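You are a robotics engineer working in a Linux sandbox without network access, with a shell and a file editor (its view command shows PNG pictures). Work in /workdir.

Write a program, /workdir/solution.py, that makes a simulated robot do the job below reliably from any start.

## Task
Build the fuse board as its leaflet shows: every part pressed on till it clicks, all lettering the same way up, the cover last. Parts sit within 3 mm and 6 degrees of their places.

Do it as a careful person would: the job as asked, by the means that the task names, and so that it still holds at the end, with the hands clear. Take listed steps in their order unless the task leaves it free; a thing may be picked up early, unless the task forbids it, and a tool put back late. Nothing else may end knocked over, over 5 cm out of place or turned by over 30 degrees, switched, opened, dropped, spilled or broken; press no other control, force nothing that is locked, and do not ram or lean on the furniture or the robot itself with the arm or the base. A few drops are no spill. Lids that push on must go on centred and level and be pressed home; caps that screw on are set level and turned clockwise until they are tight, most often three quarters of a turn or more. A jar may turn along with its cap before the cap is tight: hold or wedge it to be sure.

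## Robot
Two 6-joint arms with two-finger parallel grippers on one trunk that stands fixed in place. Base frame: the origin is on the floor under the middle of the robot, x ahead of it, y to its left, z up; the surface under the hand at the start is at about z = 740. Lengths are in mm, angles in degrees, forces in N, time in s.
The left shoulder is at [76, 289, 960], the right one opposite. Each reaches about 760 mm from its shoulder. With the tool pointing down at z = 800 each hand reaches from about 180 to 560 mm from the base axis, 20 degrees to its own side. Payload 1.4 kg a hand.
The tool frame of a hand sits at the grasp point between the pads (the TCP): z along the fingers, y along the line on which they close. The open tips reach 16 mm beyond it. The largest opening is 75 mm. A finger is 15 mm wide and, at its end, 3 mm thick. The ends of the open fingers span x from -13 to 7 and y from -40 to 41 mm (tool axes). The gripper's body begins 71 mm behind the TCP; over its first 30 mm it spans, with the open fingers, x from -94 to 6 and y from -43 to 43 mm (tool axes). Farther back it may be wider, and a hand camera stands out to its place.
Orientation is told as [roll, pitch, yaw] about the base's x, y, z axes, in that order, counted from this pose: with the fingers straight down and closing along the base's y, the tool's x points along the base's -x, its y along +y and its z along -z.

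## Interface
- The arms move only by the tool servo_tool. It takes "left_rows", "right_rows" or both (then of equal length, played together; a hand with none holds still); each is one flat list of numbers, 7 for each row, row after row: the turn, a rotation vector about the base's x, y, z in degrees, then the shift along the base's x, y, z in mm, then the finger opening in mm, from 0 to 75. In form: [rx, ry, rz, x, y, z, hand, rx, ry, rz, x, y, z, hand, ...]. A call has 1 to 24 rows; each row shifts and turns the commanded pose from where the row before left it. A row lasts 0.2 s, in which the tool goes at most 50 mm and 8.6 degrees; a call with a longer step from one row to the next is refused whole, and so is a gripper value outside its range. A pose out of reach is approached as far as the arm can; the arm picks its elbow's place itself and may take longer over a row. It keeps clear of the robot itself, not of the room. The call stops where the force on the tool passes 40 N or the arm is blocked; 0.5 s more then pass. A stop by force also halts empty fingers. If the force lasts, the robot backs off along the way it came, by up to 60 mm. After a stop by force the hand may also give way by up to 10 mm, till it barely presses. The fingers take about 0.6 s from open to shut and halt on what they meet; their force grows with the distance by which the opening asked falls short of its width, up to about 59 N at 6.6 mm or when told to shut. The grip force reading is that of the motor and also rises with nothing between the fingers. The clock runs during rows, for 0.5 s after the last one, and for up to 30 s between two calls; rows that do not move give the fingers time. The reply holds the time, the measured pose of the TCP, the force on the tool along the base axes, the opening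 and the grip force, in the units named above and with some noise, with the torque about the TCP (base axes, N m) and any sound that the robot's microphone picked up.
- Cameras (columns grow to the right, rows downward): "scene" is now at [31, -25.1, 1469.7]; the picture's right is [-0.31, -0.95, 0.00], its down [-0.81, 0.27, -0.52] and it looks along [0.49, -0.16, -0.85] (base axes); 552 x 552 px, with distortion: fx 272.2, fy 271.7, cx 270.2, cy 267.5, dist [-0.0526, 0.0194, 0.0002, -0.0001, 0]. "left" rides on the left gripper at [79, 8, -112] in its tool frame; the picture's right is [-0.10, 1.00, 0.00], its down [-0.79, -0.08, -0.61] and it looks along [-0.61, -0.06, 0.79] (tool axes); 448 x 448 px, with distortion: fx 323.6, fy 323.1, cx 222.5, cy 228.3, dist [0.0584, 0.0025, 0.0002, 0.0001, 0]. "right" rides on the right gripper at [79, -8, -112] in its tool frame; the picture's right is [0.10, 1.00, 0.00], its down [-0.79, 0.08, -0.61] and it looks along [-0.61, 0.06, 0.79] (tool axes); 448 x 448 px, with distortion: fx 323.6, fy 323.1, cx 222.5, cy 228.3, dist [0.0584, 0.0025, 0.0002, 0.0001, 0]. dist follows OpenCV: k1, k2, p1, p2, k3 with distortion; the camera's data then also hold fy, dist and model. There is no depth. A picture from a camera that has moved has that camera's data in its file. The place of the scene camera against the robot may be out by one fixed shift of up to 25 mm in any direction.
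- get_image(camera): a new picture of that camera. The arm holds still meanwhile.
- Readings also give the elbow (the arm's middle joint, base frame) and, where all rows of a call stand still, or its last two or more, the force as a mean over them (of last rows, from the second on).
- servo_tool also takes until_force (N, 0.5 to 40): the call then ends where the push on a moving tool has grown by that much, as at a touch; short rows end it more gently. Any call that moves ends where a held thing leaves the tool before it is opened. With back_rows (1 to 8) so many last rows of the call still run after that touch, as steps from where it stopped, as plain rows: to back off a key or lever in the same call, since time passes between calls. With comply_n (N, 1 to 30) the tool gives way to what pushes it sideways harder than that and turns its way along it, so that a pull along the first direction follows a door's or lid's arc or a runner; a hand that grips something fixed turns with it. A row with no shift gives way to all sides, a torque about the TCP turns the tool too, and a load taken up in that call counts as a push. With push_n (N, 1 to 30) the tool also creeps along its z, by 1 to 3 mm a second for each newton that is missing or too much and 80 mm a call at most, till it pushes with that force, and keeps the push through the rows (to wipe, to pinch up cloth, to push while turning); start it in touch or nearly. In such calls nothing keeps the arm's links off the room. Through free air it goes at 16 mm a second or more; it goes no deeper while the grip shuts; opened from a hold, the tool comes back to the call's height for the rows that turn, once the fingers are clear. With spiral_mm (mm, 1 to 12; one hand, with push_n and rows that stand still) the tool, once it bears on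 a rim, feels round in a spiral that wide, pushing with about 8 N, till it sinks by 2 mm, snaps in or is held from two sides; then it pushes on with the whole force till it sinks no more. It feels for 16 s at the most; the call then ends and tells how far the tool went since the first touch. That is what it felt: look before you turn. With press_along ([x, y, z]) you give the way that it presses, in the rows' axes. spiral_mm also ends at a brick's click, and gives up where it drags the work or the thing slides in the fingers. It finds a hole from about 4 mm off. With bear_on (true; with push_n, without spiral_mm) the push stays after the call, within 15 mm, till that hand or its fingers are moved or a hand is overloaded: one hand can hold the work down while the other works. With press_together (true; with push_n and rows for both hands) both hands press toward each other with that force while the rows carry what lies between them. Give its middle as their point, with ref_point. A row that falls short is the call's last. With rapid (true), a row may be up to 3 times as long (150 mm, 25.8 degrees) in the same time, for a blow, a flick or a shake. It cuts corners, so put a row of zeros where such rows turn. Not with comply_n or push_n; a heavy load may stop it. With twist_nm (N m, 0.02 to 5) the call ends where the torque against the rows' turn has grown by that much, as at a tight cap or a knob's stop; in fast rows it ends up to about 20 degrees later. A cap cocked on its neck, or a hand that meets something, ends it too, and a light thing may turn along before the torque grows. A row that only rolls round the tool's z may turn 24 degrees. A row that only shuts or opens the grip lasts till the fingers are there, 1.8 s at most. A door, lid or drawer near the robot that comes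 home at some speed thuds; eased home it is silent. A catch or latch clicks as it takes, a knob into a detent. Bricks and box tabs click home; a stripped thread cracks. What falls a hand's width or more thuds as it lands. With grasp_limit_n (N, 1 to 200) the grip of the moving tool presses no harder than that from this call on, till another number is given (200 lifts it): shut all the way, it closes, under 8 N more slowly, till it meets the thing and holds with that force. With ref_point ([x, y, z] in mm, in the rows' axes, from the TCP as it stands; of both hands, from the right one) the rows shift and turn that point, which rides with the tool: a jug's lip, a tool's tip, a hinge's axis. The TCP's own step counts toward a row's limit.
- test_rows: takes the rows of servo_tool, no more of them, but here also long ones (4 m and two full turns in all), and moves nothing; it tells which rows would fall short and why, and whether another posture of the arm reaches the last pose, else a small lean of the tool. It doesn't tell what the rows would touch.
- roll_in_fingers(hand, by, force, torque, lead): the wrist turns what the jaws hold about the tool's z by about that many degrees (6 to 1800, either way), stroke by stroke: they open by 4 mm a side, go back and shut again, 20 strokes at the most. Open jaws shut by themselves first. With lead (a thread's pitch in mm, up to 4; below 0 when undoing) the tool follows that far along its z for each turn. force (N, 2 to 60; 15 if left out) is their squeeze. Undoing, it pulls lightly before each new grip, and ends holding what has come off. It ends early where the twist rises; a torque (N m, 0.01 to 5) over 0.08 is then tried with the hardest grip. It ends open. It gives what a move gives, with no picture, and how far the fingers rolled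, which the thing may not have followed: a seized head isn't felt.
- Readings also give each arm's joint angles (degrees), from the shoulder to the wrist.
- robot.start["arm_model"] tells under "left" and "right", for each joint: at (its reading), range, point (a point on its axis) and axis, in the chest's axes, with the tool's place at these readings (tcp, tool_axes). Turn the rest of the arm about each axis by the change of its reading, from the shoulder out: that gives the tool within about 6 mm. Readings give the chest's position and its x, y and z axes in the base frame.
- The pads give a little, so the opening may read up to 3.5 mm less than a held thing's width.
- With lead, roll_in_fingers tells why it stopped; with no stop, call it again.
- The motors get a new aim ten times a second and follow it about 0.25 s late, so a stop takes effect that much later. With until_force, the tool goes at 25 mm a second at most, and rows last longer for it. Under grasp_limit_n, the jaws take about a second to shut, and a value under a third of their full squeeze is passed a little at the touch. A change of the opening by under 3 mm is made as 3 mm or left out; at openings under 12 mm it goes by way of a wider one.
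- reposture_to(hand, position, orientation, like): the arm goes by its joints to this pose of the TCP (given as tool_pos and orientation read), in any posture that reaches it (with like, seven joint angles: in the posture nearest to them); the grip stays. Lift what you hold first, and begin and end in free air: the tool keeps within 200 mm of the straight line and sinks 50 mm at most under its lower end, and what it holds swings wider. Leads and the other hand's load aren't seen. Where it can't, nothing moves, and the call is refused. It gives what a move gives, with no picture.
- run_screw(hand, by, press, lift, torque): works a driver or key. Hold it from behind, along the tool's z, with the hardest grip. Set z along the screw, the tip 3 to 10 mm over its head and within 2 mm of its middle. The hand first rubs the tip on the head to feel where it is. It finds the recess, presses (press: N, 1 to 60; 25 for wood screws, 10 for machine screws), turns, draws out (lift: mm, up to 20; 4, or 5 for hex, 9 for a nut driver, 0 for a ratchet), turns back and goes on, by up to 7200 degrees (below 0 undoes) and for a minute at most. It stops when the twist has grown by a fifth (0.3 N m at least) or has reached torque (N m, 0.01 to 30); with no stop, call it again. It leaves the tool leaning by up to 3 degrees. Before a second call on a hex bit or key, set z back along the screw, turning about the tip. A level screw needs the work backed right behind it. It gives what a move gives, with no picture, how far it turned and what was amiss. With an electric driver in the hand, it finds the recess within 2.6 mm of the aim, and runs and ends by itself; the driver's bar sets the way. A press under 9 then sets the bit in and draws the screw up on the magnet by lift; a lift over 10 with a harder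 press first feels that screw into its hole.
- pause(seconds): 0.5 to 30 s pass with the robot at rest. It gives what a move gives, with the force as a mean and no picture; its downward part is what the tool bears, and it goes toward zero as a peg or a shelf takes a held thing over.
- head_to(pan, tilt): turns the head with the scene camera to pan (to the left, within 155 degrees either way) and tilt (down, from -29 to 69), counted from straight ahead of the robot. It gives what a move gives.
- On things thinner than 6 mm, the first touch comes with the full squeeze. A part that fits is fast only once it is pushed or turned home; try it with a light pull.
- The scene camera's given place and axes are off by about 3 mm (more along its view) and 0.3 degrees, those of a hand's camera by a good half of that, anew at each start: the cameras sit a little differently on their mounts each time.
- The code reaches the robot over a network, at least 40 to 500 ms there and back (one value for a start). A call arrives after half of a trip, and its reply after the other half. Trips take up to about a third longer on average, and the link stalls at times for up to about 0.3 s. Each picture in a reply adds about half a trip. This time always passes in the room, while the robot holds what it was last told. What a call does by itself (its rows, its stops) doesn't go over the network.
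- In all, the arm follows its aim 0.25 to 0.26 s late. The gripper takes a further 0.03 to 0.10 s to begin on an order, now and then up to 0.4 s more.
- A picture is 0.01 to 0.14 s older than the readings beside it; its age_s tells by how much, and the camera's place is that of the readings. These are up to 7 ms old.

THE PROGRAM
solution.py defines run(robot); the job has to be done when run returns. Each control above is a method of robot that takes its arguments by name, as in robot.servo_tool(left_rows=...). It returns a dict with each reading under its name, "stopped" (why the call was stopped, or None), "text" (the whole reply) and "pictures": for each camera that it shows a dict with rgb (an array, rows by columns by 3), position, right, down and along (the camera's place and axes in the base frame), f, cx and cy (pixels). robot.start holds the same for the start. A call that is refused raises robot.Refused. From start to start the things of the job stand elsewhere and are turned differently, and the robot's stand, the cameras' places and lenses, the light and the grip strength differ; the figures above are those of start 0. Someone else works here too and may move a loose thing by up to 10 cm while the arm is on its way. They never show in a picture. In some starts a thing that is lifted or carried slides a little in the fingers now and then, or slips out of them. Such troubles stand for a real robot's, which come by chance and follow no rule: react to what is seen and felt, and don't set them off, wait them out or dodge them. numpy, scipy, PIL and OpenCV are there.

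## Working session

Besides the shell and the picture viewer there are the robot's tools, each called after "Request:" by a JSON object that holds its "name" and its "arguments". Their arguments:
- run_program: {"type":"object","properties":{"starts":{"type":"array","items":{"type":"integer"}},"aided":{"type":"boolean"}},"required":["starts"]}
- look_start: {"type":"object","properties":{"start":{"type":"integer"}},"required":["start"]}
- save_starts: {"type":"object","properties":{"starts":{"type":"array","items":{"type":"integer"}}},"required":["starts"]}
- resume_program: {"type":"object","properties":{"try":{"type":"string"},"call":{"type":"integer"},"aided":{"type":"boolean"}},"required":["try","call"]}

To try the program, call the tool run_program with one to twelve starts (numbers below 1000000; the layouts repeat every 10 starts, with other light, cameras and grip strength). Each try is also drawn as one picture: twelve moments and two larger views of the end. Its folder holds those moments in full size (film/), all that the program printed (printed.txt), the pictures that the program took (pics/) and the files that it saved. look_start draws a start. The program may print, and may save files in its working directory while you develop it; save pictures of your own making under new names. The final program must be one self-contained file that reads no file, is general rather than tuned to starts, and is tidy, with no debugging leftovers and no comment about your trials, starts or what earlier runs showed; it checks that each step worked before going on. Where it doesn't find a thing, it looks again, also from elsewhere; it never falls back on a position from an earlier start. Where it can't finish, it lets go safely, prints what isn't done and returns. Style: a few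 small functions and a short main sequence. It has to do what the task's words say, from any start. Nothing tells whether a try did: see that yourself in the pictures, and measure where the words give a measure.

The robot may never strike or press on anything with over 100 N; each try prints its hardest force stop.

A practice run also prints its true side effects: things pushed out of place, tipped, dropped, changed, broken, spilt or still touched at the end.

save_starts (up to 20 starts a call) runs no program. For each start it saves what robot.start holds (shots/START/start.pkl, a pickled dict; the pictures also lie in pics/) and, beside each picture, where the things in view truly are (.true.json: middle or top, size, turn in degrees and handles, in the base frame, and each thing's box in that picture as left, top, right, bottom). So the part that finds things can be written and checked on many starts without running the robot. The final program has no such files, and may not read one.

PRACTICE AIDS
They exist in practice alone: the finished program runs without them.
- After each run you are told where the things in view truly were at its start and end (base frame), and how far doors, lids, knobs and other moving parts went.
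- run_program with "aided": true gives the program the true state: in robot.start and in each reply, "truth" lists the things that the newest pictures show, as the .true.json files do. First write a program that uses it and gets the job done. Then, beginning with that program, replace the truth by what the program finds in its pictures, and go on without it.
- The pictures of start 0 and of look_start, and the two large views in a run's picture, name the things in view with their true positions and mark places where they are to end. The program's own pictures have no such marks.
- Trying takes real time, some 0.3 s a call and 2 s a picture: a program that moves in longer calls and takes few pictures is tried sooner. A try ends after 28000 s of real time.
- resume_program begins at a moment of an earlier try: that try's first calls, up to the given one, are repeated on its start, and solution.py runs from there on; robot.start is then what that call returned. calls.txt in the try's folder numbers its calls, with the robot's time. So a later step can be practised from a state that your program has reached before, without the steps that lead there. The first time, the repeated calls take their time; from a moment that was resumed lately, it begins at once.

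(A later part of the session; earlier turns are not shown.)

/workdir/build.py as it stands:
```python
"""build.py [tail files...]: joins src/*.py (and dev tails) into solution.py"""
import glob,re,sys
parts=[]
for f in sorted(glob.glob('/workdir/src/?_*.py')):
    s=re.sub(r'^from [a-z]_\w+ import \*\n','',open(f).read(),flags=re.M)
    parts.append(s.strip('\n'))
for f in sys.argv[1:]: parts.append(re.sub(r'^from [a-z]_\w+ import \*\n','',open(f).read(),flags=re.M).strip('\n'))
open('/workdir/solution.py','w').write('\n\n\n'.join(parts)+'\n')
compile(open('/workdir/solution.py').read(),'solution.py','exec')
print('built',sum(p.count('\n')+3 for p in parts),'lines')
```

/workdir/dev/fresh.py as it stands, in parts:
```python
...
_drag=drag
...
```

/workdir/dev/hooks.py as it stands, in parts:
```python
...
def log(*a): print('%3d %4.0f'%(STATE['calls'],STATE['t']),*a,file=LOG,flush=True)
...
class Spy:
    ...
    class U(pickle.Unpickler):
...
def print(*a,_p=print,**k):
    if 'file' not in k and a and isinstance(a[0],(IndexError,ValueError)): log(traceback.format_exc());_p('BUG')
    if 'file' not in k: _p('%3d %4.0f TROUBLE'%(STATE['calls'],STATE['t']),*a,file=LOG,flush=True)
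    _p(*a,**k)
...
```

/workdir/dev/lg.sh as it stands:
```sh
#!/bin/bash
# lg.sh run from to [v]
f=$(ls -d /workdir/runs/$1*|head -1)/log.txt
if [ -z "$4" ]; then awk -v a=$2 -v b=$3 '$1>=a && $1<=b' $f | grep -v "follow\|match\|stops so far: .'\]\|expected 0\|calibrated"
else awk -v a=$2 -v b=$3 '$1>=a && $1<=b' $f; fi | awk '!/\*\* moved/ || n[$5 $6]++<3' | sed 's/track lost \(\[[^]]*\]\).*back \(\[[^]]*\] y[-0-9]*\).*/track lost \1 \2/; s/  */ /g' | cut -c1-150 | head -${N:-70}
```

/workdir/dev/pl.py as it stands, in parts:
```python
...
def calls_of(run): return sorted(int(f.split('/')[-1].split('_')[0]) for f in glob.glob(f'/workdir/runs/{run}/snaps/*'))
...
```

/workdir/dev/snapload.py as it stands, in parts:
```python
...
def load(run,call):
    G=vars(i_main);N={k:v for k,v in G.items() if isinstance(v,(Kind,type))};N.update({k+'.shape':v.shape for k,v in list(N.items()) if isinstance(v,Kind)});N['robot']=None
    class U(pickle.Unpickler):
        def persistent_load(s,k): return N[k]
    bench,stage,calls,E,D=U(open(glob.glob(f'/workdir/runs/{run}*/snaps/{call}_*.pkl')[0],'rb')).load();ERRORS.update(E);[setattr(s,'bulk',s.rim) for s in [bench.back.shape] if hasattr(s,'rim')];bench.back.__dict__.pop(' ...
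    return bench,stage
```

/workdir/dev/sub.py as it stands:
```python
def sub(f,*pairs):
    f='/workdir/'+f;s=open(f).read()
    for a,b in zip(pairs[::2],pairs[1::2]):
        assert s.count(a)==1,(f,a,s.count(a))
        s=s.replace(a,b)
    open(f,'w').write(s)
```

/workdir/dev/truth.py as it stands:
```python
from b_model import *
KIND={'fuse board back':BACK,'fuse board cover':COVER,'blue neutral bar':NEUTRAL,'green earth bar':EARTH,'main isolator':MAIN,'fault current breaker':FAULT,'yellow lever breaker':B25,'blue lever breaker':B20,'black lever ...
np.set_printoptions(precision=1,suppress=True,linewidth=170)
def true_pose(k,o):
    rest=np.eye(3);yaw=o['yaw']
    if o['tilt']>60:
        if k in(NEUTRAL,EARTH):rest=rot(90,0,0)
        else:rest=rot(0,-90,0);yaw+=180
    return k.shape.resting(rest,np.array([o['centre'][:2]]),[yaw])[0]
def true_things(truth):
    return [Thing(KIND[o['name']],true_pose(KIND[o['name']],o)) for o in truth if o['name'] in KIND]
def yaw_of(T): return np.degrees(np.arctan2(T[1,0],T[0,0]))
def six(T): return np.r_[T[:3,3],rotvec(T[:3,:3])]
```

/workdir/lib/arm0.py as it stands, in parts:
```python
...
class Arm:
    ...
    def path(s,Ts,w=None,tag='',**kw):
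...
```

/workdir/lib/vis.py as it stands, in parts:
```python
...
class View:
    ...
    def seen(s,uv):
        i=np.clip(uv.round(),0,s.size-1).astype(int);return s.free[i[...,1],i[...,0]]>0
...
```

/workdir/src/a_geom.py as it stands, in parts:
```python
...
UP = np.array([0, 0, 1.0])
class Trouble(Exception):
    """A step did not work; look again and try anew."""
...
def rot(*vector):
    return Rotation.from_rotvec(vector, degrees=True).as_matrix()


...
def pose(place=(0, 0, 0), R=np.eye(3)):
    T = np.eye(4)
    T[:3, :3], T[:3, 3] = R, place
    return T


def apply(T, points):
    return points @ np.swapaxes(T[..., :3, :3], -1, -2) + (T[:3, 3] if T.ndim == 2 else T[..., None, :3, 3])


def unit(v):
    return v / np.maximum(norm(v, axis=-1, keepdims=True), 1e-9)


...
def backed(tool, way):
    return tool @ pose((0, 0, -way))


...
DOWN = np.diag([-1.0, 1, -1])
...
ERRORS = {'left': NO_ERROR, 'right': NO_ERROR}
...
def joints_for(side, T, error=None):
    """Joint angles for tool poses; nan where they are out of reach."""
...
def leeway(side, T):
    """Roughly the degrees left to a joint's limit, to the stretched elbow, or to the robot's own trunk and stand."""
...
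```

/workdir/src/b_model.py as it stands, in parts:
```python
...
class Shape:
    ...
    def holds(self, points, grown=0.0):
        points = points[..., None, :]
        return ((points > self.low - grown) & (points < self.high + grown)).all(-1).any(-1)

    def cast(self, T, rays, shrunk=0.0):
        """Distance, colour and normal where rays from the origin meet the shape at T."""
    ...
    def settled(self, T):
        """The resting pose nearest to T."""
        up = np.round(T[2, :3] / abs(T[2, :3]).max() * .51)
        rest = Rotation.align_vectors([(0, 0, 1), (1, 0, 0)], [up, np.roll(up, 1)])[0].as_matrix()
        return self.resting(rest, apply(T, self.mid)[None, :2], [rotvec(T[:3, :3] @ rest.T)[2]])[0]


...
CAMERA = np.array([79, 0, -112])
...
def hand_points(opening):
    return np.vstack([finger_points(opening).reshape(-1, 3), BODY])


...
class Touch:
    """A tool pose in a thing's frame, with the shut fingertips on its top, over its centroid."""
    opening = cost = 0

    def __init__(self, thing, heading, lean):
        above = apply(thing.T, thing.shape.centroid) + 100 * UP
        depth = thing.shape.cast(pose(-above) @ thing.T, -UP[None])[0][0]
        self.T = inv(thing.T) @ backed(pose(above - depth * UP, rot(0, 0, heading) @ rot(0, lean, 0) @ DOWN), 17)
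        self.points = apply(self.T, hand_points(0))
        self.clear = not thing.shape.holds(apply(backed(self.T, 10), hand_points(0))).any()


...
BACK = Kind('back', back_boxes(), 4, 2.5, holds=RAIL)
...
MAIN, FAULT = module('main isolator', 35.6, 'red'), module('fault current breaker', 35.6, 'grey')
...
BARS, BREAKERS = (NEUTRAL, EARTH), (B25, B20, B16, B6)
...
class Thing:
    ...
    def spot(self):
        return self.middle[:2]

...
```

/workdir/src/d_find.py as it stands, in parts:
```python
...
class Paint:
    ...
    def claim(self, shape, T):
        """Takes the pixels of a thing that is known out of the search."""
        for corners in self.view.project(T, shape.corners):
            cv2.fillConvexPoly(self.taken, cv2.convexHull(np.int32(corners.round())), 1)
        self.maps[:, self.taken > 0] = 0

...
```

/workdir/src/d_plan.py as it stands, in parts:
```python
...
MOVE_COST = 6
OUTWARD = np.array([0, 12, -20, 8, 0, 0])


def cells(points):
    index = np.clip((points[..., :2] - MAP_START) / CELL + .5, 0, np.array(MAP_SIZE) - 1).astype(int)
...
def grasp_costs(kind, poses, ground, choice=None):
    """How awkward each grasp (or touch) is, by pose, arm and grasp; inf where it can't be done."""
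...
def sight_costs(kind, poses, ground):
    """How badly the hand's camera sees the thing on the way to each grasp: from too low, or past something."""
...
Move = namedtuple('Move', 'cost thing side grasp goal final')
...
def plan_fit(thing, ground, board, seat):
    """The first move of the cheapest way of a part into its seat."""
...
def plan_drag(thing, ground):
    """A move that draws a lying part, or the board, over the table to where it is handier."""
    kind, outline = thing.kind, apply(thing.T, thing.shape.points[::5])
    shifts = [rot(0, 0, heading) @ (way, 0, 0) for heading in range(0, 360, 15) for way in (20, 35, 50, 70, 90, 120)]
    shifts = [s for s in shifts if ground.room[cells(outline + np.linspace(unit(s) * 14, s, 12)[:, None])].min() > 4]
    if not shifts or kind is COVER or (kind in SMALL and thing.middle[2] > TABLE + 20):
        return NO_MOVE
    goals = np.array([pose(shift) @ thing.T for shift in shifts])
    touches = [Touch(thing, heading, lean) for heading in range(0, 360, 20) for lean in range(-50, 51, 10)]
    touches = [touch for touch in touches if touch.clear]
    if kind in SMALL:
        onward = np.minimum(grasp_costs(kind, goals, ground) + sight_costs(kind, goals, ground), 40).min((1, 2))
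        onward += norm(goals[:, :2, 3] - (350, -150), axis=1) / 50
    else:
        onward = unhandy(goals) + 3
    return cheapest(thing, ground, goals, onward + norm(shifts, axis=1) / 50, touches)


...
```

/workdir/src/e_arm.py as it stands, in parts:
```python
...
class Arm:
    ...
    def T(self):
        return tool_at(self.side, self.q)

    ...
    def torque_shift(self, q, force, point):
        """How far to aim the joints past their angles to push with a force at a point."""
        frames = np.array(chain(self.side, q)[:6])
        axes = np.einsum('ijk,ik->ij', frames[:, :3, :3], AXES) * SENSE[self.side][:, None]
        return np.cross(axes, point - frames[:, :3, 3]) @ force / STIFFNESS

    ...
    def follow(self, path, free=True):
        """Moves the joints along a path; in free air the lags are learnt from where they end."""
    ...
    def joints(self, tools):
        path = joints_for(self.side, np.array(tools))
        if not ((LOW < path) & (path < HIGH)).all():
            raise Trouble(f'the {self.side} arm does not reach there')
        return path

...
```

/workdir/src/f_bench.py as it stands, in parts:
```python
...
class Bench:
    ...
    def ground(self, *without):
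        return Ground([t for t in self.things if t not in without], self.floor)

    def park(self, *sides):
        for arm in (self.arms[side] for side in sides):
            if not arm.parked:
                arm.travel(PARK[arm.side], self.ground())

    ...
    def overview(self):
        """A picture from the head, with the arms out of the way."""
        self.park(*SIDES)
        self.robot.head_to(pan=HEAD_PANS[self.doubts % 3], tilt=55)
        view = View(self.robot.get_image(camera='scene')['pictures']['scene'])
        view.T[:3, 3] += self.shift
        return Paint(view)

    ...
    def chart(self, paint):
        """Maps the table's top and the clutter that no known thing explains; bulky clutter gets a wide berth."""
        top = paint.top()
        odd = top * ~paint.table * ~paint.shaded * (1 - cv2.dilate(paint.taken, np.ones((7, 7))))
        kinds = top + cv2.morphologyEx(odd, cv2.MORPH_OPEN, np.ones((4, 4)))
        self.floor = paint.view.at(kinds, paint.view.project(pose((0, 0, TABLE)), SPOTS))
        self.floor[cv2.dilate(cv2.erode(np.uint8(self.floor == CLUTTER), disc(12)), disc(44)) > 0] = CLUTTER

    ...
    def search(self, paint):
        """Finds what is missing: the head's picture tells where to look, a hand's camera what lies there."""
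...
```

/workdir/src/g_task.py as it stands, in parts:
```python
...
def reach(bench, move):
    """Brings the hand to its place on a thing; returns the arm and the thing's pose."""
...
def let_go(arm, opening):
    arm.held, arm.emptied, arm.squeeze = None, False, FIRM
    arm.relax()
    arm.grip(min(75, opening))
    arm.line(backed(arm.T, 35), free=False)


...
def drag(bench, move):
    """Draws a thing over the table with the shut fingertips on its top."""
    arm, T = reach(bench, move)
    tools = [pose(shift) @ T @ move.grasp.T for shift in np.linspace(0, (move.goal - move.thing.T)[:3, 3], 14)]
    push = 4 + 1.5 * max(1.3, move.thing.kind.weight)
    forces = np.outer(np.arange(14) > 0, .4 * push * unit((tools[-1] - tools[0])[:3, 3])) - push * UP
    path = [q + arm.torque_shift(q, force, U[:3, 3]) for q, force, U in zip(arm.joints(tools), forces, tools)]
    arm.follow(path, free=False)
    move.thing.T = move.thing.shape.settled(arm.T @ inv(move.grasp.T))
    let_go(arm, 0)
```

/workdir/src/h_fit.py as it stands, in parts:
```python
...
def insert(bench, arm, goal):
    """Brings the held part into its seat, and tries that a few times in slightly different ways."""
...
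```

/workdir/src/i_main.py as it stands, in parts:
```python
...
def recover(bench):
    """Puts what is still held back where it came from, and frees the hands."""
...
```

```bash
cd /workdir; grep -n "PICK" runs/055_start306/log.txt; a=$(grep PICK runs/055_start306/log.txt | head -1 | awk '{print $1}'); N=60 dev/lg.sh 055 $a $((a+18)) v; grep "peek\|DRAGGED" runs/055_start306/log.txt | cut -c1-400
```

```text
40: 43  644 PICK main isolator [ 704.  -485.3] right DRAG [-49.5  49.5] lean 50 cost 50
66: 70  696 PICK main isolator [ 707.9 -487.6] right DRAG [-67.6  18.1] lean 50 cost 46
92: 97  748 PICK board [ 470.4 -162. ] right y 0.0 lean 0 cost 1
 43 644 track lost [] [468.0, -168.0] y-95
 43 644 PICK main isolator [ 704. -485.3] right DRAG [-49.5 49.5] lean 50 cost 50
 45 654 follow 16 1 r - err [ 0.6 -0.2 -5.8] [ 0.06 0.99 -0.79 0.4 0.35 0.39] F [-8.0, 1.0, 0.9]
 46 654 match main isolator 0.61 [-10. 3.9 1.1 -0.9 0.3 -0. ] pic 46
 46 654 expected 0.46
 46 654 identify main isolator 0.46 [ 693.8 -482.7 758.9] off [ 0.2 -0.1] yaw -105 up 0.01 ['main isolat [692.0, -481.0] y-48 t90 z740.0'] pic 46
 46 654 calibrated r [-0. -0.1 -0. -1.2 0.4 4. -5.2 -1.9 0.9] [ 693.6 -482.4 758.6] tilt 0.6
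 47 658 follow 3 1 r - err [-0.4 0.4 -2.6] [ 0.04 0.31 -0.16 0.14 0.04 -0.11] F [-10.0, 2.1, 2.2]
 48 658 match main isolator 0.57 [-0. -0.2 0.1 -0.2 -0.1 -0.2] pic 48
 49 661 follow 7 0 r - err [ 2.9 -1.1 5.3] [-0.06 -0.27 -0.18 -0.43 -0.13 -0.08] F [-12.0, 3.6, 3.3]
 50 665 ** moved fuse board cover [ 391. -425. 771. -81. 0.] -> [ 376. -422. 771. -78. 0.]
 50 665 follow 14 0 r - err [ 31.8 -16.4 31.7] [-0.73 -1.3 -1.65 -5.06 1.35 -0.03] F [10.1, -3.8, -0.3]
 52 665 peek (52, 'right', 17) [ 605.2 -418.4 757.3] ['fuse board [468.0, -168.0] y-95 t0 z740.0', 'blue neutra [532.0, -128.0] y85 t0 z743.0', 'green
 52 665 let_go [ 605.2 -418.4 757.3] [10.1, -3.8, -0.3]
 55 670 ** moved fuse board cover [ 376. -422. 771. -78. 0.] -> [ 370. -423. 771. -77. 0.]
 55 670 follow 4 0 r - err [ 2.9 -1.7 3. ] [-0.11 0.01 -0.55 0.07 0.11 0.2 ] F [7.4, -2.3, -3.5]
 56 670 DRAGGED main isolator [-49.5 49.5] ['main isolat [692.0, -481.0] y-48 t90 z740.0'] ['main isolat [693.0, -482.0] y-48 t90 z740.0', 'fault curr
 58 670 peek (58, 'right', 20) [ 585.1 -413.3 785.1] ['fuse board [468.0, -168.0] y-95 t0 z740.0', 'blue neutra [532.0, -128.0] y85 t0 z743.0', 'green
 58 670 let_go [ 585.1 -413.3 785.1] [7.4, -2.3, -3.5]
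 61 675 follow 4 0 r - err [ 0.8 -2.6 0.4] [-0.32 0.04 0.06 -0.49 -0.1 0.2 ] F [7.6, -2.6, -3.5]
 52  665   peek (52, 'right', 17) [ 605.2 -418.4  757.3] ['fuse board  [468.0, -168.0] y-95 t0 z740.0', 'blue neutra [532.0, -128.0] y85 t0 z743.0', 'green earth [525.0, -218.0] y-95 t0 z743.0', 'main isolat [693.0, -482.0] y-48 t90 z740.0', 'fault curre [609.0, -326.0] y-178 t90 z740.0', 'fuse board  [376.0, -422.0] y-78 t0 z740.0']
 56  670 DRAGGED main isolator [-49.5  49.5] ['main isolat [692.0, -481.0] y-48 t90 z740.0'] ['main isolat [693.0, -482.0] y-48 t90 z740.0', 'fault curre [609.0, -326.0] y-178 t90 z740.0']
 58  670   peek (58, 'right', 20) [ 585.1 -413.3  785.1] ['fuse board  [468.0, -168.0] y-95 t0 z740.0', 'blue neutra [532.0, -128.0] y85 t0 z743.0', 'green earth [525.0, -218.0] y-95 t0 z743.0', 'main isolat [693.0, -482.0] y-48 t90 z740.0', 'fault curre [609.0, -326.0] y-178 t90 z740.0', 'fuse board  [370.0, -423.0] y-77 t0 z740.0']
 79  717   peek (79, 'right', 27) [ 588.2 -448.7  757.2] ['green earth [525.0, -218.0] y-95 t0 z743.0', 'main isolat [692.0, -482.0] y-46 t90 z740.0', 'fault curre [609.0, -326.0] y-178 t90 z740.0', 'fuse board  [353.0, -423.0] y-76 t0 z740.0']
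 83  722 DRAGGED main isolator [-67.6  18.1] ['main isolat [693.0, -482.0] y-48 t90 z740.0'] ['main isolat [692.0, -482.0] y-46 t90 z740.0']
 85  722   peek (85, 'right', 30) [ 568.8 -442.4  783.8] ['fuse board  [468.0, -168.0] y-95 t0 z740.0', 'green earth [525.0, -218.0] y-95 t0 z743.0', 'main isolat [692.0, -482.0] y-46 t90 z740.0', 'fault curre [609.0, -326.0] y-178 t90 z740.0', 'fuse board  [345.0, -423.0] y-76 t0 z740.0']
113  774   peek (113, 'right', 39) [ 470.6 -159.5  765.3] ['fuse board  [472.0, -165.0] y-65 t0 z740.0', 'blue neutra [507.0, -99.0] y115 t0 z743.0', 'green earth [545.0, -180.0] y-65 t0 z743.0', 'yellow leve [355.0, 86.0] y-70 t0 z740.0', 'blue lever  [539.0, 102.0] y-70 t0 z740.0', 'black lever [572.0, 36.0] y-81 t0 z740.0', 'black lever [411.0, 9.0] y-91 t0 z740.0', 'fuse board  [345.0, -423.0]
```

```bash
cd /workdir; cat > dev/drags.py <<'EOF'
import glob,re,sys
for f in sorted(glob.glob('/workdir/runs/0[3-9]*/log.txt')):
    L=open(f).read().split('\n')
    for i,l in enumerate(L):
        if 'PICK' in l and 'DRAG' in l:
            m=re.search(r'PICK (.*?) \[(.*?)\] (\w+) DRAG \[(.*?)\] lean (\d+)',l)
            if not m: continue
            res=''
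            for k in L[i+1:i+60]:
                if 'PICK' in k: break
                if 'DRAGGED' in k:
                    nm=m[1][:9];p=re.findall(re.escape(nm)+r'.*?\[([-\d., ]+)\]',k.split(']',1)[1]);res+=' truth '+str(p[:2])
                if 'TROUBLE' in k: res+=' T:'+k.split('TROUBLE')[1][:30]
                if 'track lost' in k: res+=' lost'+k.split('lost')[1].split(']')[0]+']';break
            print(f.split('/')[3][:3],f.split('/')[3][9:],m[1][:6],' '.join(m[2].split()),m[3][0],'by',' '.join(m[4].split()),'lean',m[5],res[:90])
EOF
python3 dev/drags.py | grep -v "board\|back" | cut -c1-150 | tail -70;  python3 dev/drags.py | grep -c "board\|back"
```

```text
040 50 green  469.3 -262.8 r by -77.9 45. lean 0  truth ['474.0, -263.0', '397.0, -221.0'] lost []
040 50 main i 589.3 -476.9 r by -60.6 35. lean 30  truth ['581.0, -471.0', '526.0, -438.0'] lost []
040 51 green  550.7 128.3 l by -17.3 -10. lean 20  truth ['554.0, 128.0', '551.0, 124.0'] lost []
040 51 main i 637.1 -577.9 r by -63.6 63.6 lean 40  truth ['630.0, -574.0', '566.0, -520.0'] lost []
040 52 green  358.1 -176.8 r by 5.2 19.3 lean 0  truth ['360.0, -177.0', '365.0, -161.0'] lost []
040 52 main i 660. -378.6 r by -103.9 -60. lean 40  truth ['659.0, -378.0', '558.0, -429.0'] lost []
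040 52 fault  539.2 -328.8 r by -24.7 24.7 lean 10  truth ['538.0, -324.0', '521.0, -305.0'] lost []
040 53 green  257. 27.6 r by 45. -77.9 lean 10  truth ['257.0, 26.0', '300.0, -46.0'] lost []
040 53 main i 512.2 -534.2 r by -18.1 67.6 lean 10  truth ['502.0, -526.0', '483.0, -462.0'] lost []
040 53 fault  526. -360.1 r by -14.1 14.1 lean 0  truth ['523.0, -359.0', '513.0, -351.0'] lost []
040 54 green  481.3 -301.7 r by -19.3 5.2 lean 0  truth ['481.0, -299.0', '468.0, -295.0'] lost []
040 55 green  254. -131.3 r by 20. 0. lean 20  truth ['255.0, -134.0', '274.0, -131.0'] lost []
040 55 main i 668.5 -450.3 r by -84.9 84.9 lean 40  truth ['670.0, -446.0', '583.0, -366.0'] lost []
040 55 fault  264.9 -256.3 r by 43.3 25. lean 10  truth ['265.0, -255.0', '307.0, -234.0'] lost []
040 56 green  347.2 -101.9 r by 0. -20. lean 0  truth ['348.0, -103.0', '349.0, -120.0'] lost []
040 56 main i 609.6 -474.3 r by -63.6 63.6 lean 30  truth ['597.0, -469.0', '534.0, -410.0'] lost []
040 56 fault  612.3 -327.8 r by -33.8 9.1 lean 30  truth ['609.0, -326.0', '580.0, -326.0'] lost []
040 57 green  321.3 -0.2 r by 5.2 -19.3 lean 0  truth ['321.0, -3.0', '325.0, -17.0'] lost []
040 57 main i 588.6 -466.2 r by -35.4 35.4 lean 20  truth ['585.0, -462.0', '554.0, -433.0'] lost []
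040 57 fault  570.7 -320. r by -19.3 5.2 lean 10  truth ['569.0, -316.0', '558.0, -315.0'] lost []
040 58 green  269.8 -201.2 r by 19.3 5.2 lean 10  truth ['275.0, -204.0', '295.0, -198.0'] lost []
040 58 main i 542.9 -506. r by -45. 77.9 lean 20  truth ['539.0, -502.0', '498.0, -429.0'] lost []
040 58 fault  503.2 -314.7 r by -14.1 14.1 lean 0  truth ['501.0, -314.0', '493.0, -305.0'] lost []
040 59 green  329.1 -209.5 r by 17.5 30.3 lean 0  truth ['331.0, -210.0', '347.0, -188.0'] lost []
040 59 main i 646.3 -481.5 r by -24.7 24.7 lean 30  truth ['641.0, -478.0', '620.0, -463.0'] lost []
040 59 fault  544.4 -446.2 r by -25. 43.3 lean 10  truth ['540.0, -437.0', '518.0, -397.0'] lost []
041 60 main i 588.2 -476.6 r by -60.6 35. lean 30  lost []
041 61 main i 629.6 -572.6 r by -103.9 60. lean 40  lost []
041 66 blue n 313. -214.8 r by 5.2 19.3 lean 0  lost []
041 66 blue n 315.9 -203.9 r by 5.2 19.3 lean 0  lost []
041 66 blue n 321.9 -190.7 r by 14.1 14.1 lean 0  lost []
041 66 blue n 335.9 -177.3 r by 17.3 10. lean 0  lost []
041 66 blue n 353.4 -163.4 r by 14.1 14.1 lean 0  lost []
041 66 blue n 369.4 -155. r by -17.3 -10. lean 0  lost []
041 66 blue n 358.3 -159. r by 14.1 14.1 lean 0  lost []
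041 66 blue n 374.9 -146.4 r by -17.3 -10. lean 0  lost []
041 66 blue n 365.5 -150.9 r by -14.1 -14.1 lean 0  lost []
041 66 blue n 356.7 -161.4 r by 14.1 14.1 lean 0  lost []
041 66 blue n 367.6 -150.7 r by -14.1 -14.1 lean 0  lost []
041 66 blue n 360. -161.2 r by 14.1 14.1 lean 0  lost []
041 66 blue n 371.7 -150.3 r by -14.1 -14.1 lean 0  T: Not fitted: blue neutral bar, T: calls 260 t 628.4 cpu 124
044 70 main i 585.6 -474. r by -60.6 35. lean 30  truth [] lost []
044 70 fault  587.5 -363.3 r by -63.6 63.6 lean 20  truth [] lost []
045 80 main i 584.6 -474.7 r by -60.6 35. lean 30  lost []
045 80 fault  583.9 -362.6 r by -63.6 63.6 lean 20  lost []
045 81 main i 634. -581. r by -103.9 60. lean 40  lost []
045 85 fault  283.9 -275.5 r by 25. 43.3 lean 0  lost []
045 90 main i 584.6 -475.2 r by -60.6 35. lean 30  lost []
045 90 fault  587.9 -361.2 r by -63.6 63.6 lean 20  lost []
045 91 main i 634.8 -573.4 r by -103.9 60. lean 40  lost []
052 110 main i 589.6 -478.1 r by -60.6 35. lean 30  lost []
052 110 fault  590.5 -361.5 r by -63.6 63.6 lean 20  lost []
052 150 main i 585. -474.7 r by -60.6 35. lean 30  lost []
052 150 fault  589.6 -362.4 r by -63.6 63.6 lean 20  T: the fault current breaker is  lost []
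052 150 fault  589.4 -357.7 r by -63.6 63.6 lean 20  lost []
052 161 main i 629.7 -576.2 r by -103.9 60. lean 40  lost []
054 306 main i 612.8 -478.6 r by -25. 43.3 lean 30  lost []
055 306 main i 704. -485.3 r by -49.5 49.5 lean 50  truth ['692.0, -481.0', '693.0, -482.0'] lost ['main isolator']
055 306 main i 707.9 -487.6 r by -67.6 18.1 lean 50  truth ['693.0, -482.0', '692.0, -482.0'] lost ['main isolator']
20
```

```bash
cd /workdir; ls runs/055_start306/snaps; cat dev/snapload.py; cat > /tmp/t1.py <<'EOF'
import sys;sys.path[:0]=['/workdir/src','/workdir/dev']
from pl import *
b,_=load('055_start306',calls_of('055_start306')[1])
t=[t for t in b.things if t.kind is MAIN][0];print(t.spot,ERRORS['right'])
g=b.ground(t)
for lean in range(-60,61,10):
    ts=[Touch(t,h,lean) for h in range(0,360,20)]
    c=grasp_costs(MAIN,t.T[None],g,ts)[0,0]
    print(lean,' '.join('%d:%.0f%s'%(h,x,'' if k.clear else 'x') for h,x,k in zip(range(0,360,20),c,ts) if np.isfinite(x)))
c=grasp_costs(MAIN,t.T[None],g)[0,0];s=sight_costs(MAIN,t.T[None],g)[0,0]
for k in np.argsort(c+s)[:8]: gr=MAIN.grasps[k];print(gr.axis,gr.angle,gr.cost,'%.1f %.1f'%(c[k],s[k]),'lean %.0f'%np.degrees(np.arccos(-(t.T@gr.T)[2,2])),'camz %.0f'%apply(t.T@gr.T,CAMERA)[2])
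print(plan_fit(t,g,b.board,b.steps[0][1]).cost,plan_drag(t,g).cost)
EOF
python3 /tmp/t1.py
```

```text
61_675.2.pkl
6_539.2.pkl
88_727.0.pkl
import sys;sys.path[:0]=['/workdir/src','/workdir/dev']
import glob,pickle
import i_main
from i_main import *
from truth import *
def load(run,call):
    G=vars(i_main);N={k:v for k,v in G.items() if isinstance(v,(Kind,type))};N.update({k+'.shape':v.shape for k,v in list(N.items()) if isinstance(v,Kind)});N['robot']=None
    class U(pickle.Unpickler):
        def persistent_load(s,k): return N[k]
    bench,stage,calls,E,D=U(open(glob.glob(f'/workdir/runs/{run}*/snaps/{call}_*.pkl')[0],'rb')).load();ERRORS.update(E);[setattr(s,'bulk',s.rim) for s in [bench.back.shape] if hasattr(s,'rim')];bench.back.__dict__.pop('dislike',0);bench.back.__dict__.setdefault('failed',[]);bench.__dict__.setdefault('doubts',0)
    return bench,stage
[ 619.1 -428. ] [-0.  -0.1 -0.  -1.2  0.4  4.  -5.2 -1.9  0.9]
-60 280:11x 300:9x 320:16x
-50 280:11 300:2 320:2
-40 0:1 20:1 40:1 300:1 320:1 340:1
-30 0:1 20:1 40:2 300:2 320:1 340:1
-20 
-10 
0 
10 
20 
30 
40 
50 
60 
z 60.0 2 2.9 0.8 lean 30 camz 825
z 75.0 2 4.4 0.0 lean 15 camz 897
z 82.5 2 4.8 0.0 lean 8 camz 890
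x 90.0 1.5 inf 17.6 lean 90 camz 758
x 90.0 1.5 inf 17.6 lean 90 camz 758
x 97.5 1.5 inf 17.6 lean 90 camz 758
x 97.5 1.5 inf 17.6 lean 90 camz 758
x 105.0 1.5 inf 17.6 lean 90 camz 758
32.912280719316165 9.667805368642561
```

```bash
cd /workdir; sed -i "s/;print(t.spot,ERRORS/;t.T=true_pose(MAIN,dict(centre=[693,-482],yaw=-48,tilt=90));print(t.spot,ERRORS/" /tmp/t1.py; cat >> /tmp/t1.py <<'EOF'
for lean in range(-60,61,5):
    ts=[Touch(t,h,lean) for h in range(0,360,10)]
    T=t.T@np.array([k.T for k in ts]);f=leeway('right',T);fb=leeway('right',backed(T,75));k=np.minimum(f,fb+1).argmax()
    print(lean,k*10,'%.1f %.1f'%(f[k],fb[k]),joints_for('right',T[k]),apply(T[k],CAMERA))
EOF
python3 /tmp/t1.py
```

```text
[ 693. -482.] [-0.  -0.1 -0.  -1.2  0.4  4.  -5.2 -1.9  0.9]
-60 20:9x 320:9x 340:9x
-50 0:2 20:3 320:8 340:2
-40 340:4
-30 
-20 
-10 
0 
10 
20 
30 
40 
50 
60 
y -105.0 0 inf 94.2 lean 165 camz 663
y -97.5 0 inf 101.8 lean 172 camz 650
y -90.0 0 inf 107.6 lean 180 camz 639
y -82.5 0 inf 111.4 lean 172 camz 629
y -75.0 0 inf 113.0 lean 165 camz 622
y -75.0 0 inf 84.8 lean 165 camz 663
y -67.5 0 inf 112.4 lean 157 camz 618
y -67.5 0 inf 75.9 lean 157 camz 678
inf 17.287677571316813
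-60 340 28.0 39.7 [-14.2  61.2  78.  -17.8  94.6  -1.1] [ 546.1 -424.8  771.7]
-55 340 24.8 36.3 [-14.3  62.2  71.5  -7.2  94.2  -0.7] [ 546.4 -424.8  784.9]
-50 340 20.6 32.2 [-14.5  64.3  63.2   3.9  93.8  -0.4] [ 547.7 -425.3  798. ]
-45 340 15.1 27.1 [-14.6  68.1  52.2  16.1  93.4  -0.2] [ 550.  -426.2  811. ]
-40 340 6.5 20.8 [-14.7  75.2  35.1  31.2  93.    0.1] [ 553.5 -427.4  823.6]
-35 0 -99.0 9.5 [-17.2   nan   nan   nan  79.8 -18.2] [ 549.5 -476.5  836. ]
-30 0 -99.0 -99.0 [-16.8   nan   nan   nan  81.3 -18.6] [ 555.3 -476.5  847.8]
-25 0 -99.0 -99.0 [-16.3   nan   nan   nan  82.8 -18.9] [ 562.1 -476.5  859.1]
-20 0 -99.0 -99.0 [-15.9   nan   nan   nan  84.2 -19. ] [ 569.9 -476.5  869.8]
-15 0 -99.0 -99.0 [-15.5   nan   nan   nan  85.6 -19. ] [ 578.5 -476.5  879.8]
-10 0 -99.0 -99.0 [-15.1   nan   nan   nan  87.  -18.9] [ 588.  -476.5  888.9]
-5 0 -99.0 -99.0 [-14.8   nan   nan   nan  88.3 -18.7] [ 598.3 -476.5  897.2]
0 0 -99.0 -99.0 [-14.5   nan   nan   nan  89.6 -18.4] [ 609.2 -476.5  904.6]
5 0 -99.0 -99.0 [-14.1   nan   nan   nan  90.8 -18.1] [ 620.8 -476.5  911. ]
10 0 -99.0 -99.0 [-13.8   nan   nan   nan  92.  -17.6] [ 632.8 -476.5  916.4]
15 0 -99.0 -99.0 [-13.6   nan   nan   nan  93.1 -17.1] [ 645.3 -476.5  920.7]
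20 180 -40.8 -40.0 [-18.3  81.5  21.9  58.9  83.5 158.8] [ 718.4 -476.5  923.8]
25 190 -29.8 -28.1 [-20.6  75.9  35.8  47.8  77.2 147.8] [ 705.1 -473.5  925.9]
30 200 -18.9 -16.2 [-23.2  77.9  34.2  46.3  69.6 136.9] [ 691.9 -475.1  926.8]
35 200 -19.7 -16.4 [-24.   73.3  46.9  34.4  66.1 137.7] [ 679.5 -479.7  926.6]
40 210 -8.8 -4.1 [-26.5  82.1  31.5  42.8  57.2 126.8] [ 668.8 -487.7  925.2]
45 210 -10.3 -4.8 [-27.3  79.2  41.3  32.5  53.1 128.3] [ 657.6 -494.2  922.7]
50 210 -12.2 -6.0 [-28.   78.1  47.7  23.3  49.1 130.2] [ 646.6 -500.5  919. ]
55 210 -14.8 -7.9 [-28.6  78.1  52.2  14.4  45.3 132.8] [ 636.  -506.7  914.3]
60 210 -18.2 -10.7 [-29.1  78.9  55.5   5.3  41.6 136.2] [ 625.7 -512.6  908.5]
```

```bash
cd /workdir; cat > dev/x8.py <<'EOF'
def truth_of(b,name):
    b.robot.get_image(camera='scene');return [o for o in STATE['truth'] if o['name']==name][0]
def work(b):
    paint=b.overview();b.things=[t for t in true_things(STATE['truth']) if t.kind not in BARS];[setattr(t,'kind',b.back) or setattr(t,'shape',b.back.shape) for t in b.things if t.kind is BACK]
    for t in b.things: paint.claim(t.shape,t.T)
    b.chart(paint);t=[t for t in b.things if t.kind is MAIN][0];home=t.spot.copy()
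    for lean,push,pull in [(-50,7,.4),(-50,12,.4),(-50,12,0),(-40,7,.4),(-40,12,.4),(-55,12,.4),(-50,17,.4)]:
        for shift in ([-20,30],None):
            t.T=true_pose(MAIN,truth_of(b,'main isolator'));p0=t.spot.copy()
            if shift is None:
                shift=home-t.spot
                if norm(shift)<12: continue
            g=Touch(t,340,lean);move=Move(0,t,'right',g,pose((*shift,0))@t.T,False)
            try:
                arm,T=reach(b,move)
                tools=[pose(s)@T@g.T for s in np.linspace(0,(*shift,0),14)]
                forces=np.outer(np.arange(14)>0,pull*push*unit(np.r_[shift,0]))-push*UP
                path=[q+arm.torque_shift(q,f,U[:3,3]) for q,f,U in zip(arm.joints(tools),forces,tools)]
                arm.follow(path,False);end=(arm.T-tools[-1])[:3,3]
                t.T=t.shape.settled(arm.T@inv(g.T));let_go(arm,0);b.park('right')
                log('EXP',lean,push,pull,'want',np.array(shift,float),'got',truth_of(b,'main isolator')['centre'][:2]-p0,'tool off',end)
            except Trouble as e: log('EXP',lean,push,e);recover(b);b.park('right')
    raise SystemExit
EOF
python3 build.py dev/truth.py dev/hooks.py dev/fresh.py dev/x8.py
```

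```text
built 1860 lines
```

Request:
{"name": "resume_program", "arguments": {"try": "053_start306", "call": 242, "aided": true}}

```text
start 306: the program ran to its end; ended at 803 s after 171 calls; force stops 1, the hardest at 40 N; side effects: none; picture: runs/056_start306/film.png
truly, at the start (base frame, mm): fuse board back middle [512.0, -153.0, 752.0], turned -94.0 degrees; blue neutral bar middle [313.0, -216.0, 746.0], turned -146.0 degrees; green earth bar middle [348.0, -103.0, 746.0], turned -32.0 degrees; main isolator middle [597.0, -469.0, 758.0], turned -47.0 degrees; fault current breaker middle [609.0, -326.0, 758.0], turned -178.0 degrees; yellow lever breaker middle [355.0, 86.0, 778.0], turned -70.0 degrees; blue lever breaker middle [539.0, 102.0, 778.0], turned -70.0 degrees; black lever breaker middle [572.0, 36.0, 778.0], turned -81.0 degrees; black lever breaker middle [411.0, 9.0, 778.0], turned -91.0 degrees; green lever breaker middle [654.0, 179.0, 778.0], turned -89.0 degrees; green lever breaker middle [557.0, 176.0, 778.0], turned -53.0 degrees; fuse board cover middle [391.0, -425.0, 771.0], turned -81.0 degrees; screw foot middle [405.0, 410.0, 766.0], turned -90.0 degrees; screw foot middle [485.0, 410.0, 766.0], turned -90.0 degrees; screw foot middle [405.0, 330.0, 766.0], turned -90.0 degrees; thick pine block middle [445.0, 370.0, 753.0], turned -90.0 degrees
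truly, at the end (base frame, mm): fuse board back middle [468.0, -168.0, 752.0], turned -95.0 degrees; blue neutral bar middle [532.0, -128.0, 757.0], turned 85.0 degrees; green earth bar middle [525.0, -218.0, 757.0], turned -95.0 degrees; main isolator middle [696.0, -488.0, 758.0], turned -51.0 degrees; fault current breaker middle [609.0, -326.0, 758.0], turned -178.0 degrees; yellow lever breaker middle [355.0, 86.0, 778.0], turned -70.0 degrees; blue lever breaker middle [539.0, 102.0, 778.0], turned -70.0 degrees; black lever breaker middle [572.0, 36.0, 778.0], turned -81.0 degrees; black lever breaker middle [411.0, 9.0, 778.0], turned -91.0 degrees; green lever breaker middle [654.0, 179.0, 778.0], turned -89.0 degrees; green lever breaker middle [557.0, 176.0, 778.0], turned -53.0 degrees; fuse board cover middle [382.0, -425.0, 771.0], turned -80.0 degrees; screw foot middle [405.0, 410.0, 766.0], turned -90.0 degrees; screw foot middle [405.0, 330.0, 766.0], turned -90.0 degrees; thick pine block middle [445.0, 370.0, 753.0], turned -90.0 degrees; screw foot middle [485.0, 410.0, 766.0], turned -90.0 degrees
calls 171 t 802.6 cpu 16
```

```bash
cd /workdir; grep "EXP\|moved\|Trace\|Error" runs/056_start306/log.txt | grep -v "moved main" | cut -c1-200
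```

```text
 23  567 EXP -50 7 0.4 want [-20.  30.] got [0. 0.] tool off [-22.8   6.  -29.4]
 44  597 EXP -50 12 0.4 want [-20.  30.] got [0. 0.] tool off [-14.9   6.6 -30.3]
 62  622    ** moved fuse board cover [ 391. -425.  771.  -81.    0.] -> [ 385. -425.  771.  -80.    0.]
 64  627 EXP -50 12 0 want [-20.  30.] got [1. 0.] tool off [-28.6  -1.4 -33.5]
 82  656 EXP -40 7 0.4 want [-20.  30.] got [-22.  21.] tool off [ 0.  -1.1  3.2]
 99  685 EXP -40 7 0.4 want [ 21. -21.] got [ 23. -22.] tool off [ 3.2 -2.7  2. ]
117  714 EXP -40 12 0.4 want [-20.  30.] got [-22.  28.] tool off [ 0.4 -1.5  5.8]
134  743 EXP -40 12 0.4 want [ 20. -27.] got [ 24. -34.] tool off [ 3.  -6.5  1.7]
151  772 EXP -55 12 0.4 want [-20.  30.] got [0. 0.] tool off [-18.3  14.  -32.5]
170  803 EXP -50 17 0.4 want [-20.  30.] got [0. 0.] tool off [-12.3  20.1 -29.4]
```

```bash
cd /workdir; python3 - <<'EOF'
import glob,re,numpy as np
R=[]
for f in sorted(glob.glob('/workdir/runs/0[2-5]*/log.txt')):
    for l in open(f):
        m=re.search(r'PICK (.*?) \[(.*?)\] (\w+) (\w+) .*lean (\d+)',l)
        if m:
            p=np.array(m[2].split(),float);d=min(np.hypot(p[0]-60,p[1]-s) for s in(300,-300));R.append((round(d),m[1][:7],p.round(),m[4],m[5],f.split('/')[3]))
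R.sort(key=lambda r:-r[0]);seen=[]
for r in R:
    if r[0]>600 and not any(s[1]==r[1] and np.linalg.norm(s[2]-r[2])<15 for s in seen): seen.append(r);print(*r)
EOF
python3 dev/drags.py | grep  "board\|back" | cut -c1-120
```

```text
686 green b [725. 134.] x 60 044_start77
678 green b [693.  56.] x 53 038_start31
675 main is [ 708. -488.] DRAG 50 055_start306
672 green b [714. 146.] x 53 038_start37
660 main is [ 694. -482.] DRAG 40 056_start306
642 black b [644. -35.] x 45 036_start27
641 main is [ 637. -578.] DRAG 40 040_start51
635 main is [ 676. -452.] y 38 045_start85
615 main is [ 647. -483.] y 38 052_start119
610 black b [600. -16.] x 38 036_start27
609 main is [ 664. -382.] z 30 045_start82
607 green b [655. 181.] x 30 054_start306
605 black b [608. -43.] x 30 041_start61
602 main is [ 632. -488.] y 30 041_start65
044 70 board 435. -121.1 r by 86.6 -50. lean 10  truth [] lost []
044 70 board 462.9 -149.7 r by 60.1 60.1 lean 20  truth [] lost []
044 70 board 564.7 -152.1 r by -86.9 -23.3 lean 20  truth [] lost []
044 71 board 469.8 -195.4 r by 100. 0. lean 20  truth [] lost []
044 71 board 579.8 -195.4 r by -60.6 -35. lean 20  truth [] lost []
044 71 board 523.3 -231. r by 60.6 35. lean 20  truth [] lost []
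044 71 board 596.7 -202.2 r by -120. 0. lean 20  truth [] lost []
044 73 board 458.6 -178.5 r by 67.6 18.1 lean 0  truth [] lost []
044 73 board 469.9 -169.6 r by 53.1 14.2 lean 0  truth [] lost []
044 74 back 366. -140.8 r by -82.1 -22. lean 0  truth ['369.0, -137.0', '303.0, -151.0'] lost []
044 74 board 358.9 -142.8 r by 40. 0. lean 0  truth [] lost []
044 74 board 388.2 -144.5 r by 70.7 70.7 lean 10  truth [] lost []
044 77 back 463.3 -164.1 r by 55. 0. lean 0  truth ['468.0, -167.0', '529.0, -164.0'] lost []
044 77 board 536. -158.5 r by 47.6 -27.5 lean 20  truth [] lost []
044 77 board 583.7 -182.5 r by -90. 0. lean 20  truth [] lost []
044 77 board 491.3 -186. r by 50. 86.6 lean 20  truth [] lost []
044 77 board 554.2 -123.1 r by -77.9 -45. lean 20  truth [] lost []
044 78 board 426. -150.6 r by 55. 0. lean 0  truth [] lost []
044 78 board 490.7 -142.3 r by -10.4 -38.6 lean 10  truth [] lost []
044 78 board 486.5 -166.6 r by 14.2 53.1 lean 10  truth [] lost []
```

```bash
cd /workdir; cat > /tmp/e3.py <<'EOF'
import sys; sys.path.insert(0,'/workdir/dev')
from sub import sub
sub('src/b_model.py',
'''    """A tool pose in a thing's frame, with the shut fingertips on its top, over its centroid."""
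    opening = cost = 0

    def __init__(self, thing, heading, lean):
        above = apply(thing.T, thing.shape.centroid) + 100 * UP
        depth = thing.shape.cast(pose(-above) @ thing.T, -UP[None])[0][0]
        self.T = inv(thing.T) @ backed(pose(above - depth * UP, rot(0, 0, heading) @ rot(0, lean, 0) @ DOWN), 17)
        self.points = apply(self.T, hand_points(0))
        self.clear = not thing.shape.holds(apply(backed(self.T, 10), hand_points(0))).any()
''',
'''    """A tool pose in a thing's frame, with the shut fingertips on its top: over its centroid, or short of that."""
    opening = 0

    def __init__(self, thing, heading, lean, short):
        above, ahead = apply(thing.T, thing.shape.centroid) + 100 * UP, rot(0, 0, heading)[:, 0]
        depth, beside = (min(200, thing.shape.cast(pose(way * ahead - above) @ thing.T, -UP[None])[0][0])
                         for way in (short, 1.5 * short))
        tips = pose(above - short * ahead - depth * UP, rot(0, 0, heading) @ rot(0, lean, 0) @ DOWN)
        self.T, self.cost = inv(thing.T) @ backed(tips, 17), short / 5
        self.points = apply(self.T, hand_points(0))
        self.clear = beside < 150 and not thing.shape.holds(apply(backed(self.T, 10), hand_points(0))).any()
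''')
sub('src/d_plan.py',
'''    touches = [Touch(thing, heading, lean) for heading in range(0, 360, 20) for lean in range(-50, 51, 10)]
''','''    touches = [Touch(thing, heading, *way) for heading in range(0, 360, 20) for way in TOUCHES]
''',
'''OUTWARD = np''','''# Leans and places of a dragging hand; at steeper leans the pads lose their hold.
TOUCHES = [(lean, 0) for lean in range(-40, 21, 10)] + [(-40, 12), (-40, 22)]
OUTWARD = np''')
sub('src/g_task.py',
'''    push = 4 + 1.5 * max''','''    push = 5 + 1.5 * max''',
'''    move.thing.T = move.thing.shape.settled(arm.T @ inv(move.grasp.T))
    let_go(arm, 0)''','''    if arm.T[2, 3] < tools[-1][2, 3] - 9:
        raise Trouble(f'the fingers slid off the {move.thing.kind.name}')
    move.thing.T = move.thing.shape.settled(arm.T @ inv(move.grasp.T))
    let_go(arm, 0)''')
EOF
python3 /tmp/e3.py
cat > dev/x8.py <<'EOF'
def truth_of(b,name):
    b.robot.get_image(camera='scene');return [o for o in STATE['truth'] if o['name']==name][0]
def work(b):
    paint=b.overview();b.things=[t for t in true_things(STATE['truth']) if t.kind not in BARS];[setattr(t,'kind',b.back) or setattr(t,'shape',b.back.shape) for t in b.things if t.kind is BACK]
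    for t in b.things: paint.claim(t.shape,t.T)
    b.chart(paint);t=[t for t in b.things if t.kind is MAIN][0];home=t.spot.copy()
    for lean,short,to in [(-45,0,(-15,30)),(-40,0,(0,0)),(-47,0,(-15,30)),(-40,0,(0,0)),(-43,0,(-15,30)),(-40,0,(0,0)),(-40,22,(20,-5)),(-40,22,(-20,20)),(-40,12,(8,0)),(-40,12,(-20,30)),(20,0,(-30,30))]:
            t.T=true_pose(MAIN,truth_of(b,'main isolator'));p0=t.spot.copy();shift=home+to-p0
            if norm(shift)<8: continue
            g=Touch(t,340,lean,short);move=Move(0,t,'right',g,pose((*shift,0))@t.T,False)
            try:
                log('EXP',lean,short,g.clear,'leeway %.1f'%leeway('right',t.T@g.T),p0);_drag(b,move);b.park('right')
                log('EXP   want',np.array(shift,float),'got',truth_of(b,'main isolator')['centre'][:2]-p0)
            except Trouble as e: log('EXP',lean,e);recover(b);b.park('right')
    raise SystemExit
EOF
python3 build.py dev/truth.py dev/hooks.py dev/fresh.py dev/x8.py
```

```text
built 1858 lines
```

Request:
{"name": "resume_program", "arguments": {"try": "053_start306", "call": 242, "aided": true}}

```text
start 306: the program ran to its end; ended at 799 s after 165 calls; force stops 0; side effects: none; picture: runs/057_start306/film.png
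truly, at the start (base frame, mm): fuse board back middle [512.0, -153.0, 752.0], turned -94.0 degrees; blue neutral bar middle [313.0, -216.0, 746.0], turned -146.0 degrees; green earth bar middle [348.0, -103.0, 746.0], turned -32.0 degrees; main isolator middle [597.0, -469.0, 758.0], turned -47.0 degrees; fault current breaker middle [609.0, -326.0, 758.0], turned -178.0 degrees; yellow lever breaker middle [355.0, 86.0, 778.0], turned -70.0 degrees; blue lever breaker middle [539.0, 102.0, 778.0], turned -70.0 degrees; black lever breaker middle [572.0, 36.0, 778.0], turned -81.0 degrees; black lever breaker middle [411.0, 9.0, 778.0], turned -91.0 degrees; green lever breaker middle [654.0, 179.0, 778.0], turned -89.0 degrees; green lever breaker middle [557.0, 176.0, 778.0], turned -53.0 degrees; fuse board cover middle [391.0, -425.0, 771.0], turned -81.0 degrees; screw foot middle [405.0, 410.0, 766.0], turned -90.0 degrees; screw foot middle [485.0, 410.0, 766.0], turned -90.0 degrees; screw foot middle [405.0, 330.0, 766.0], turned -90.0 degrees; thick pine block middle [445.0, 370.0, 753.0], turned -90.0 degrees
truly, at the end (base frame, mm): fuse board back middle [468.0, -168.0, 752.0], turned -95.0 degrees; blue neutral bar middle [532.0, -128.0, 757.0], turned 85.0 degrees; green earth bar middle [525.0, -218.0, 757.0], turned -95.0 degrees; main isolator middle [669.0, -458.0, 758.0], turned -65.0 degrees; fault current breaker middle [609.0, -326.0, 758.0], turned -178.0 degrees; yellow lever breaker middle [355.0, 86.0, 778.0], turned -70.0 degrees; blue lever breaker middle [539.0, 102.0, 778.0], turned -70.0 degrees; black lever breaker middle [572.0, 36.0, 778.0], turned -81.0 degrees; black lever breaker middle [411.0, 9.0, 778.0], turned -91.0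 degrees; green lever breaker middle [654.0, 179.0, 778.0], turned -89.0 degrees; green lever breaker middle [557.0, 176.0, 778.0], turned -53.0 degrees; fuse board cover middle [391.0, -425.0, 771.0], turned -81.0 degrees; screw foot middle [405.0, 410.0, 766.0], turned -90.0 degrees; screw foot middle [405.0, 330.0, 766.0], turned -90.0 degrees; thick pine block middle [445.0, 370.0, 753.0], turned -90.0 degrees; screw foot middle [485.0, 410.0, 766.0], turned -90.0 degrees
calls 165 t 799.2 cpu 16
```

```bash
cd /workdir; grep "EXP\|moved\|Trace\|Error" runs/057_start306/log.txt | grep -v "moved main" | cut -c1-200
```

```text
  9  540 EXP -45 0 True leeway 16.9 [ 692. -481.]
 23  566 EXP   want [-15.  30.] got [-18.  22.]
 24  566 EXP -40 0 True leeway 16.3 [ 674. -459.]
 40  595 EXP   want [ 18. -22.] got [ 21. -23.]
 41  595 EXP -47 0 True leeway 16.8 [ 695. -482.]
 50  614 EXP -47 the fingers slid off the main isolator
 58  624 EXP -43 0 True leeway 11.3 [ 695. -482.]
 74  652 EXP   want [-18.  31.] got [-19.  23.]
 75  652 EXP -40 0 True leeway 15.6 [ 676. -459.]
 93  683 EXP   want [ 16. -22.] got [ 22. -27.]
 94  683 EXP -40 22 False leeway 13.6 [ 698. -486.]
114  714 EXP   want [14.  0.] got [14. -3.]
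115  714 EXP -40 22 False leeway 7.1 [ 712. -489.]
131  743 EXP   want [-40.  28.] got [-45.  16.]
132  743 EXP -40 12 True leeway 20.2 [ 667. -473.]
146  770 EXP   want [33. -8.] got [36. -9.]
147  770 EXP -40 12 True leeway 6.7 [ 703. -482.]
163  798 EXP   want [-31.  31.] got [-34.  24.]
164  798 EXP 20 0 True leeway -99.0 [ 669. -458.]
165  799 EXP 20 the right arm finds no clear way
```

```bash
cd /workdir; cat > /tmp/e4.py <<'EOF'
import sys; sys.path.insert(0,'/workdir/dev')
from sub import sub
sub('src/b_model.py',
'''heading, lean, short):''','''heading, lean, short, cost):''',
'''backed(tips, 17), short / 5''','''backed(tips, 17), cost''')
sub('src/d_plan.py',
'''# Leans and places of a dragging hand; at steeper leans the pads lose their hold.
TOUCHES = [(lean, 0) for lean in range(-40, 21, 10)] + [(-40, 12), (-40, 22)]
OUTWARD = np.array([0, 12, -20, 8, 0, 0])
''','''OUTWARD = np.array([0, 12, -20, 8, 0, 0])
# Ways to drag: the hand's lean, its way short of the centroid, and a cost. At a steeper lean the pads do not hold.
TOUCHES = [(lean, 0, 0) for lean in range(-40, 21, 10)] + [(-40, 10, 2), (-40, 18, 4), (-44, 10, 7), (-44, 18, 8)]
''')
EOF
python3 /tmp/e4.py; python3 build.py dev/truth.py dev/hooks.py dev/fresh.py
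```

```text
built 1841 lines
```

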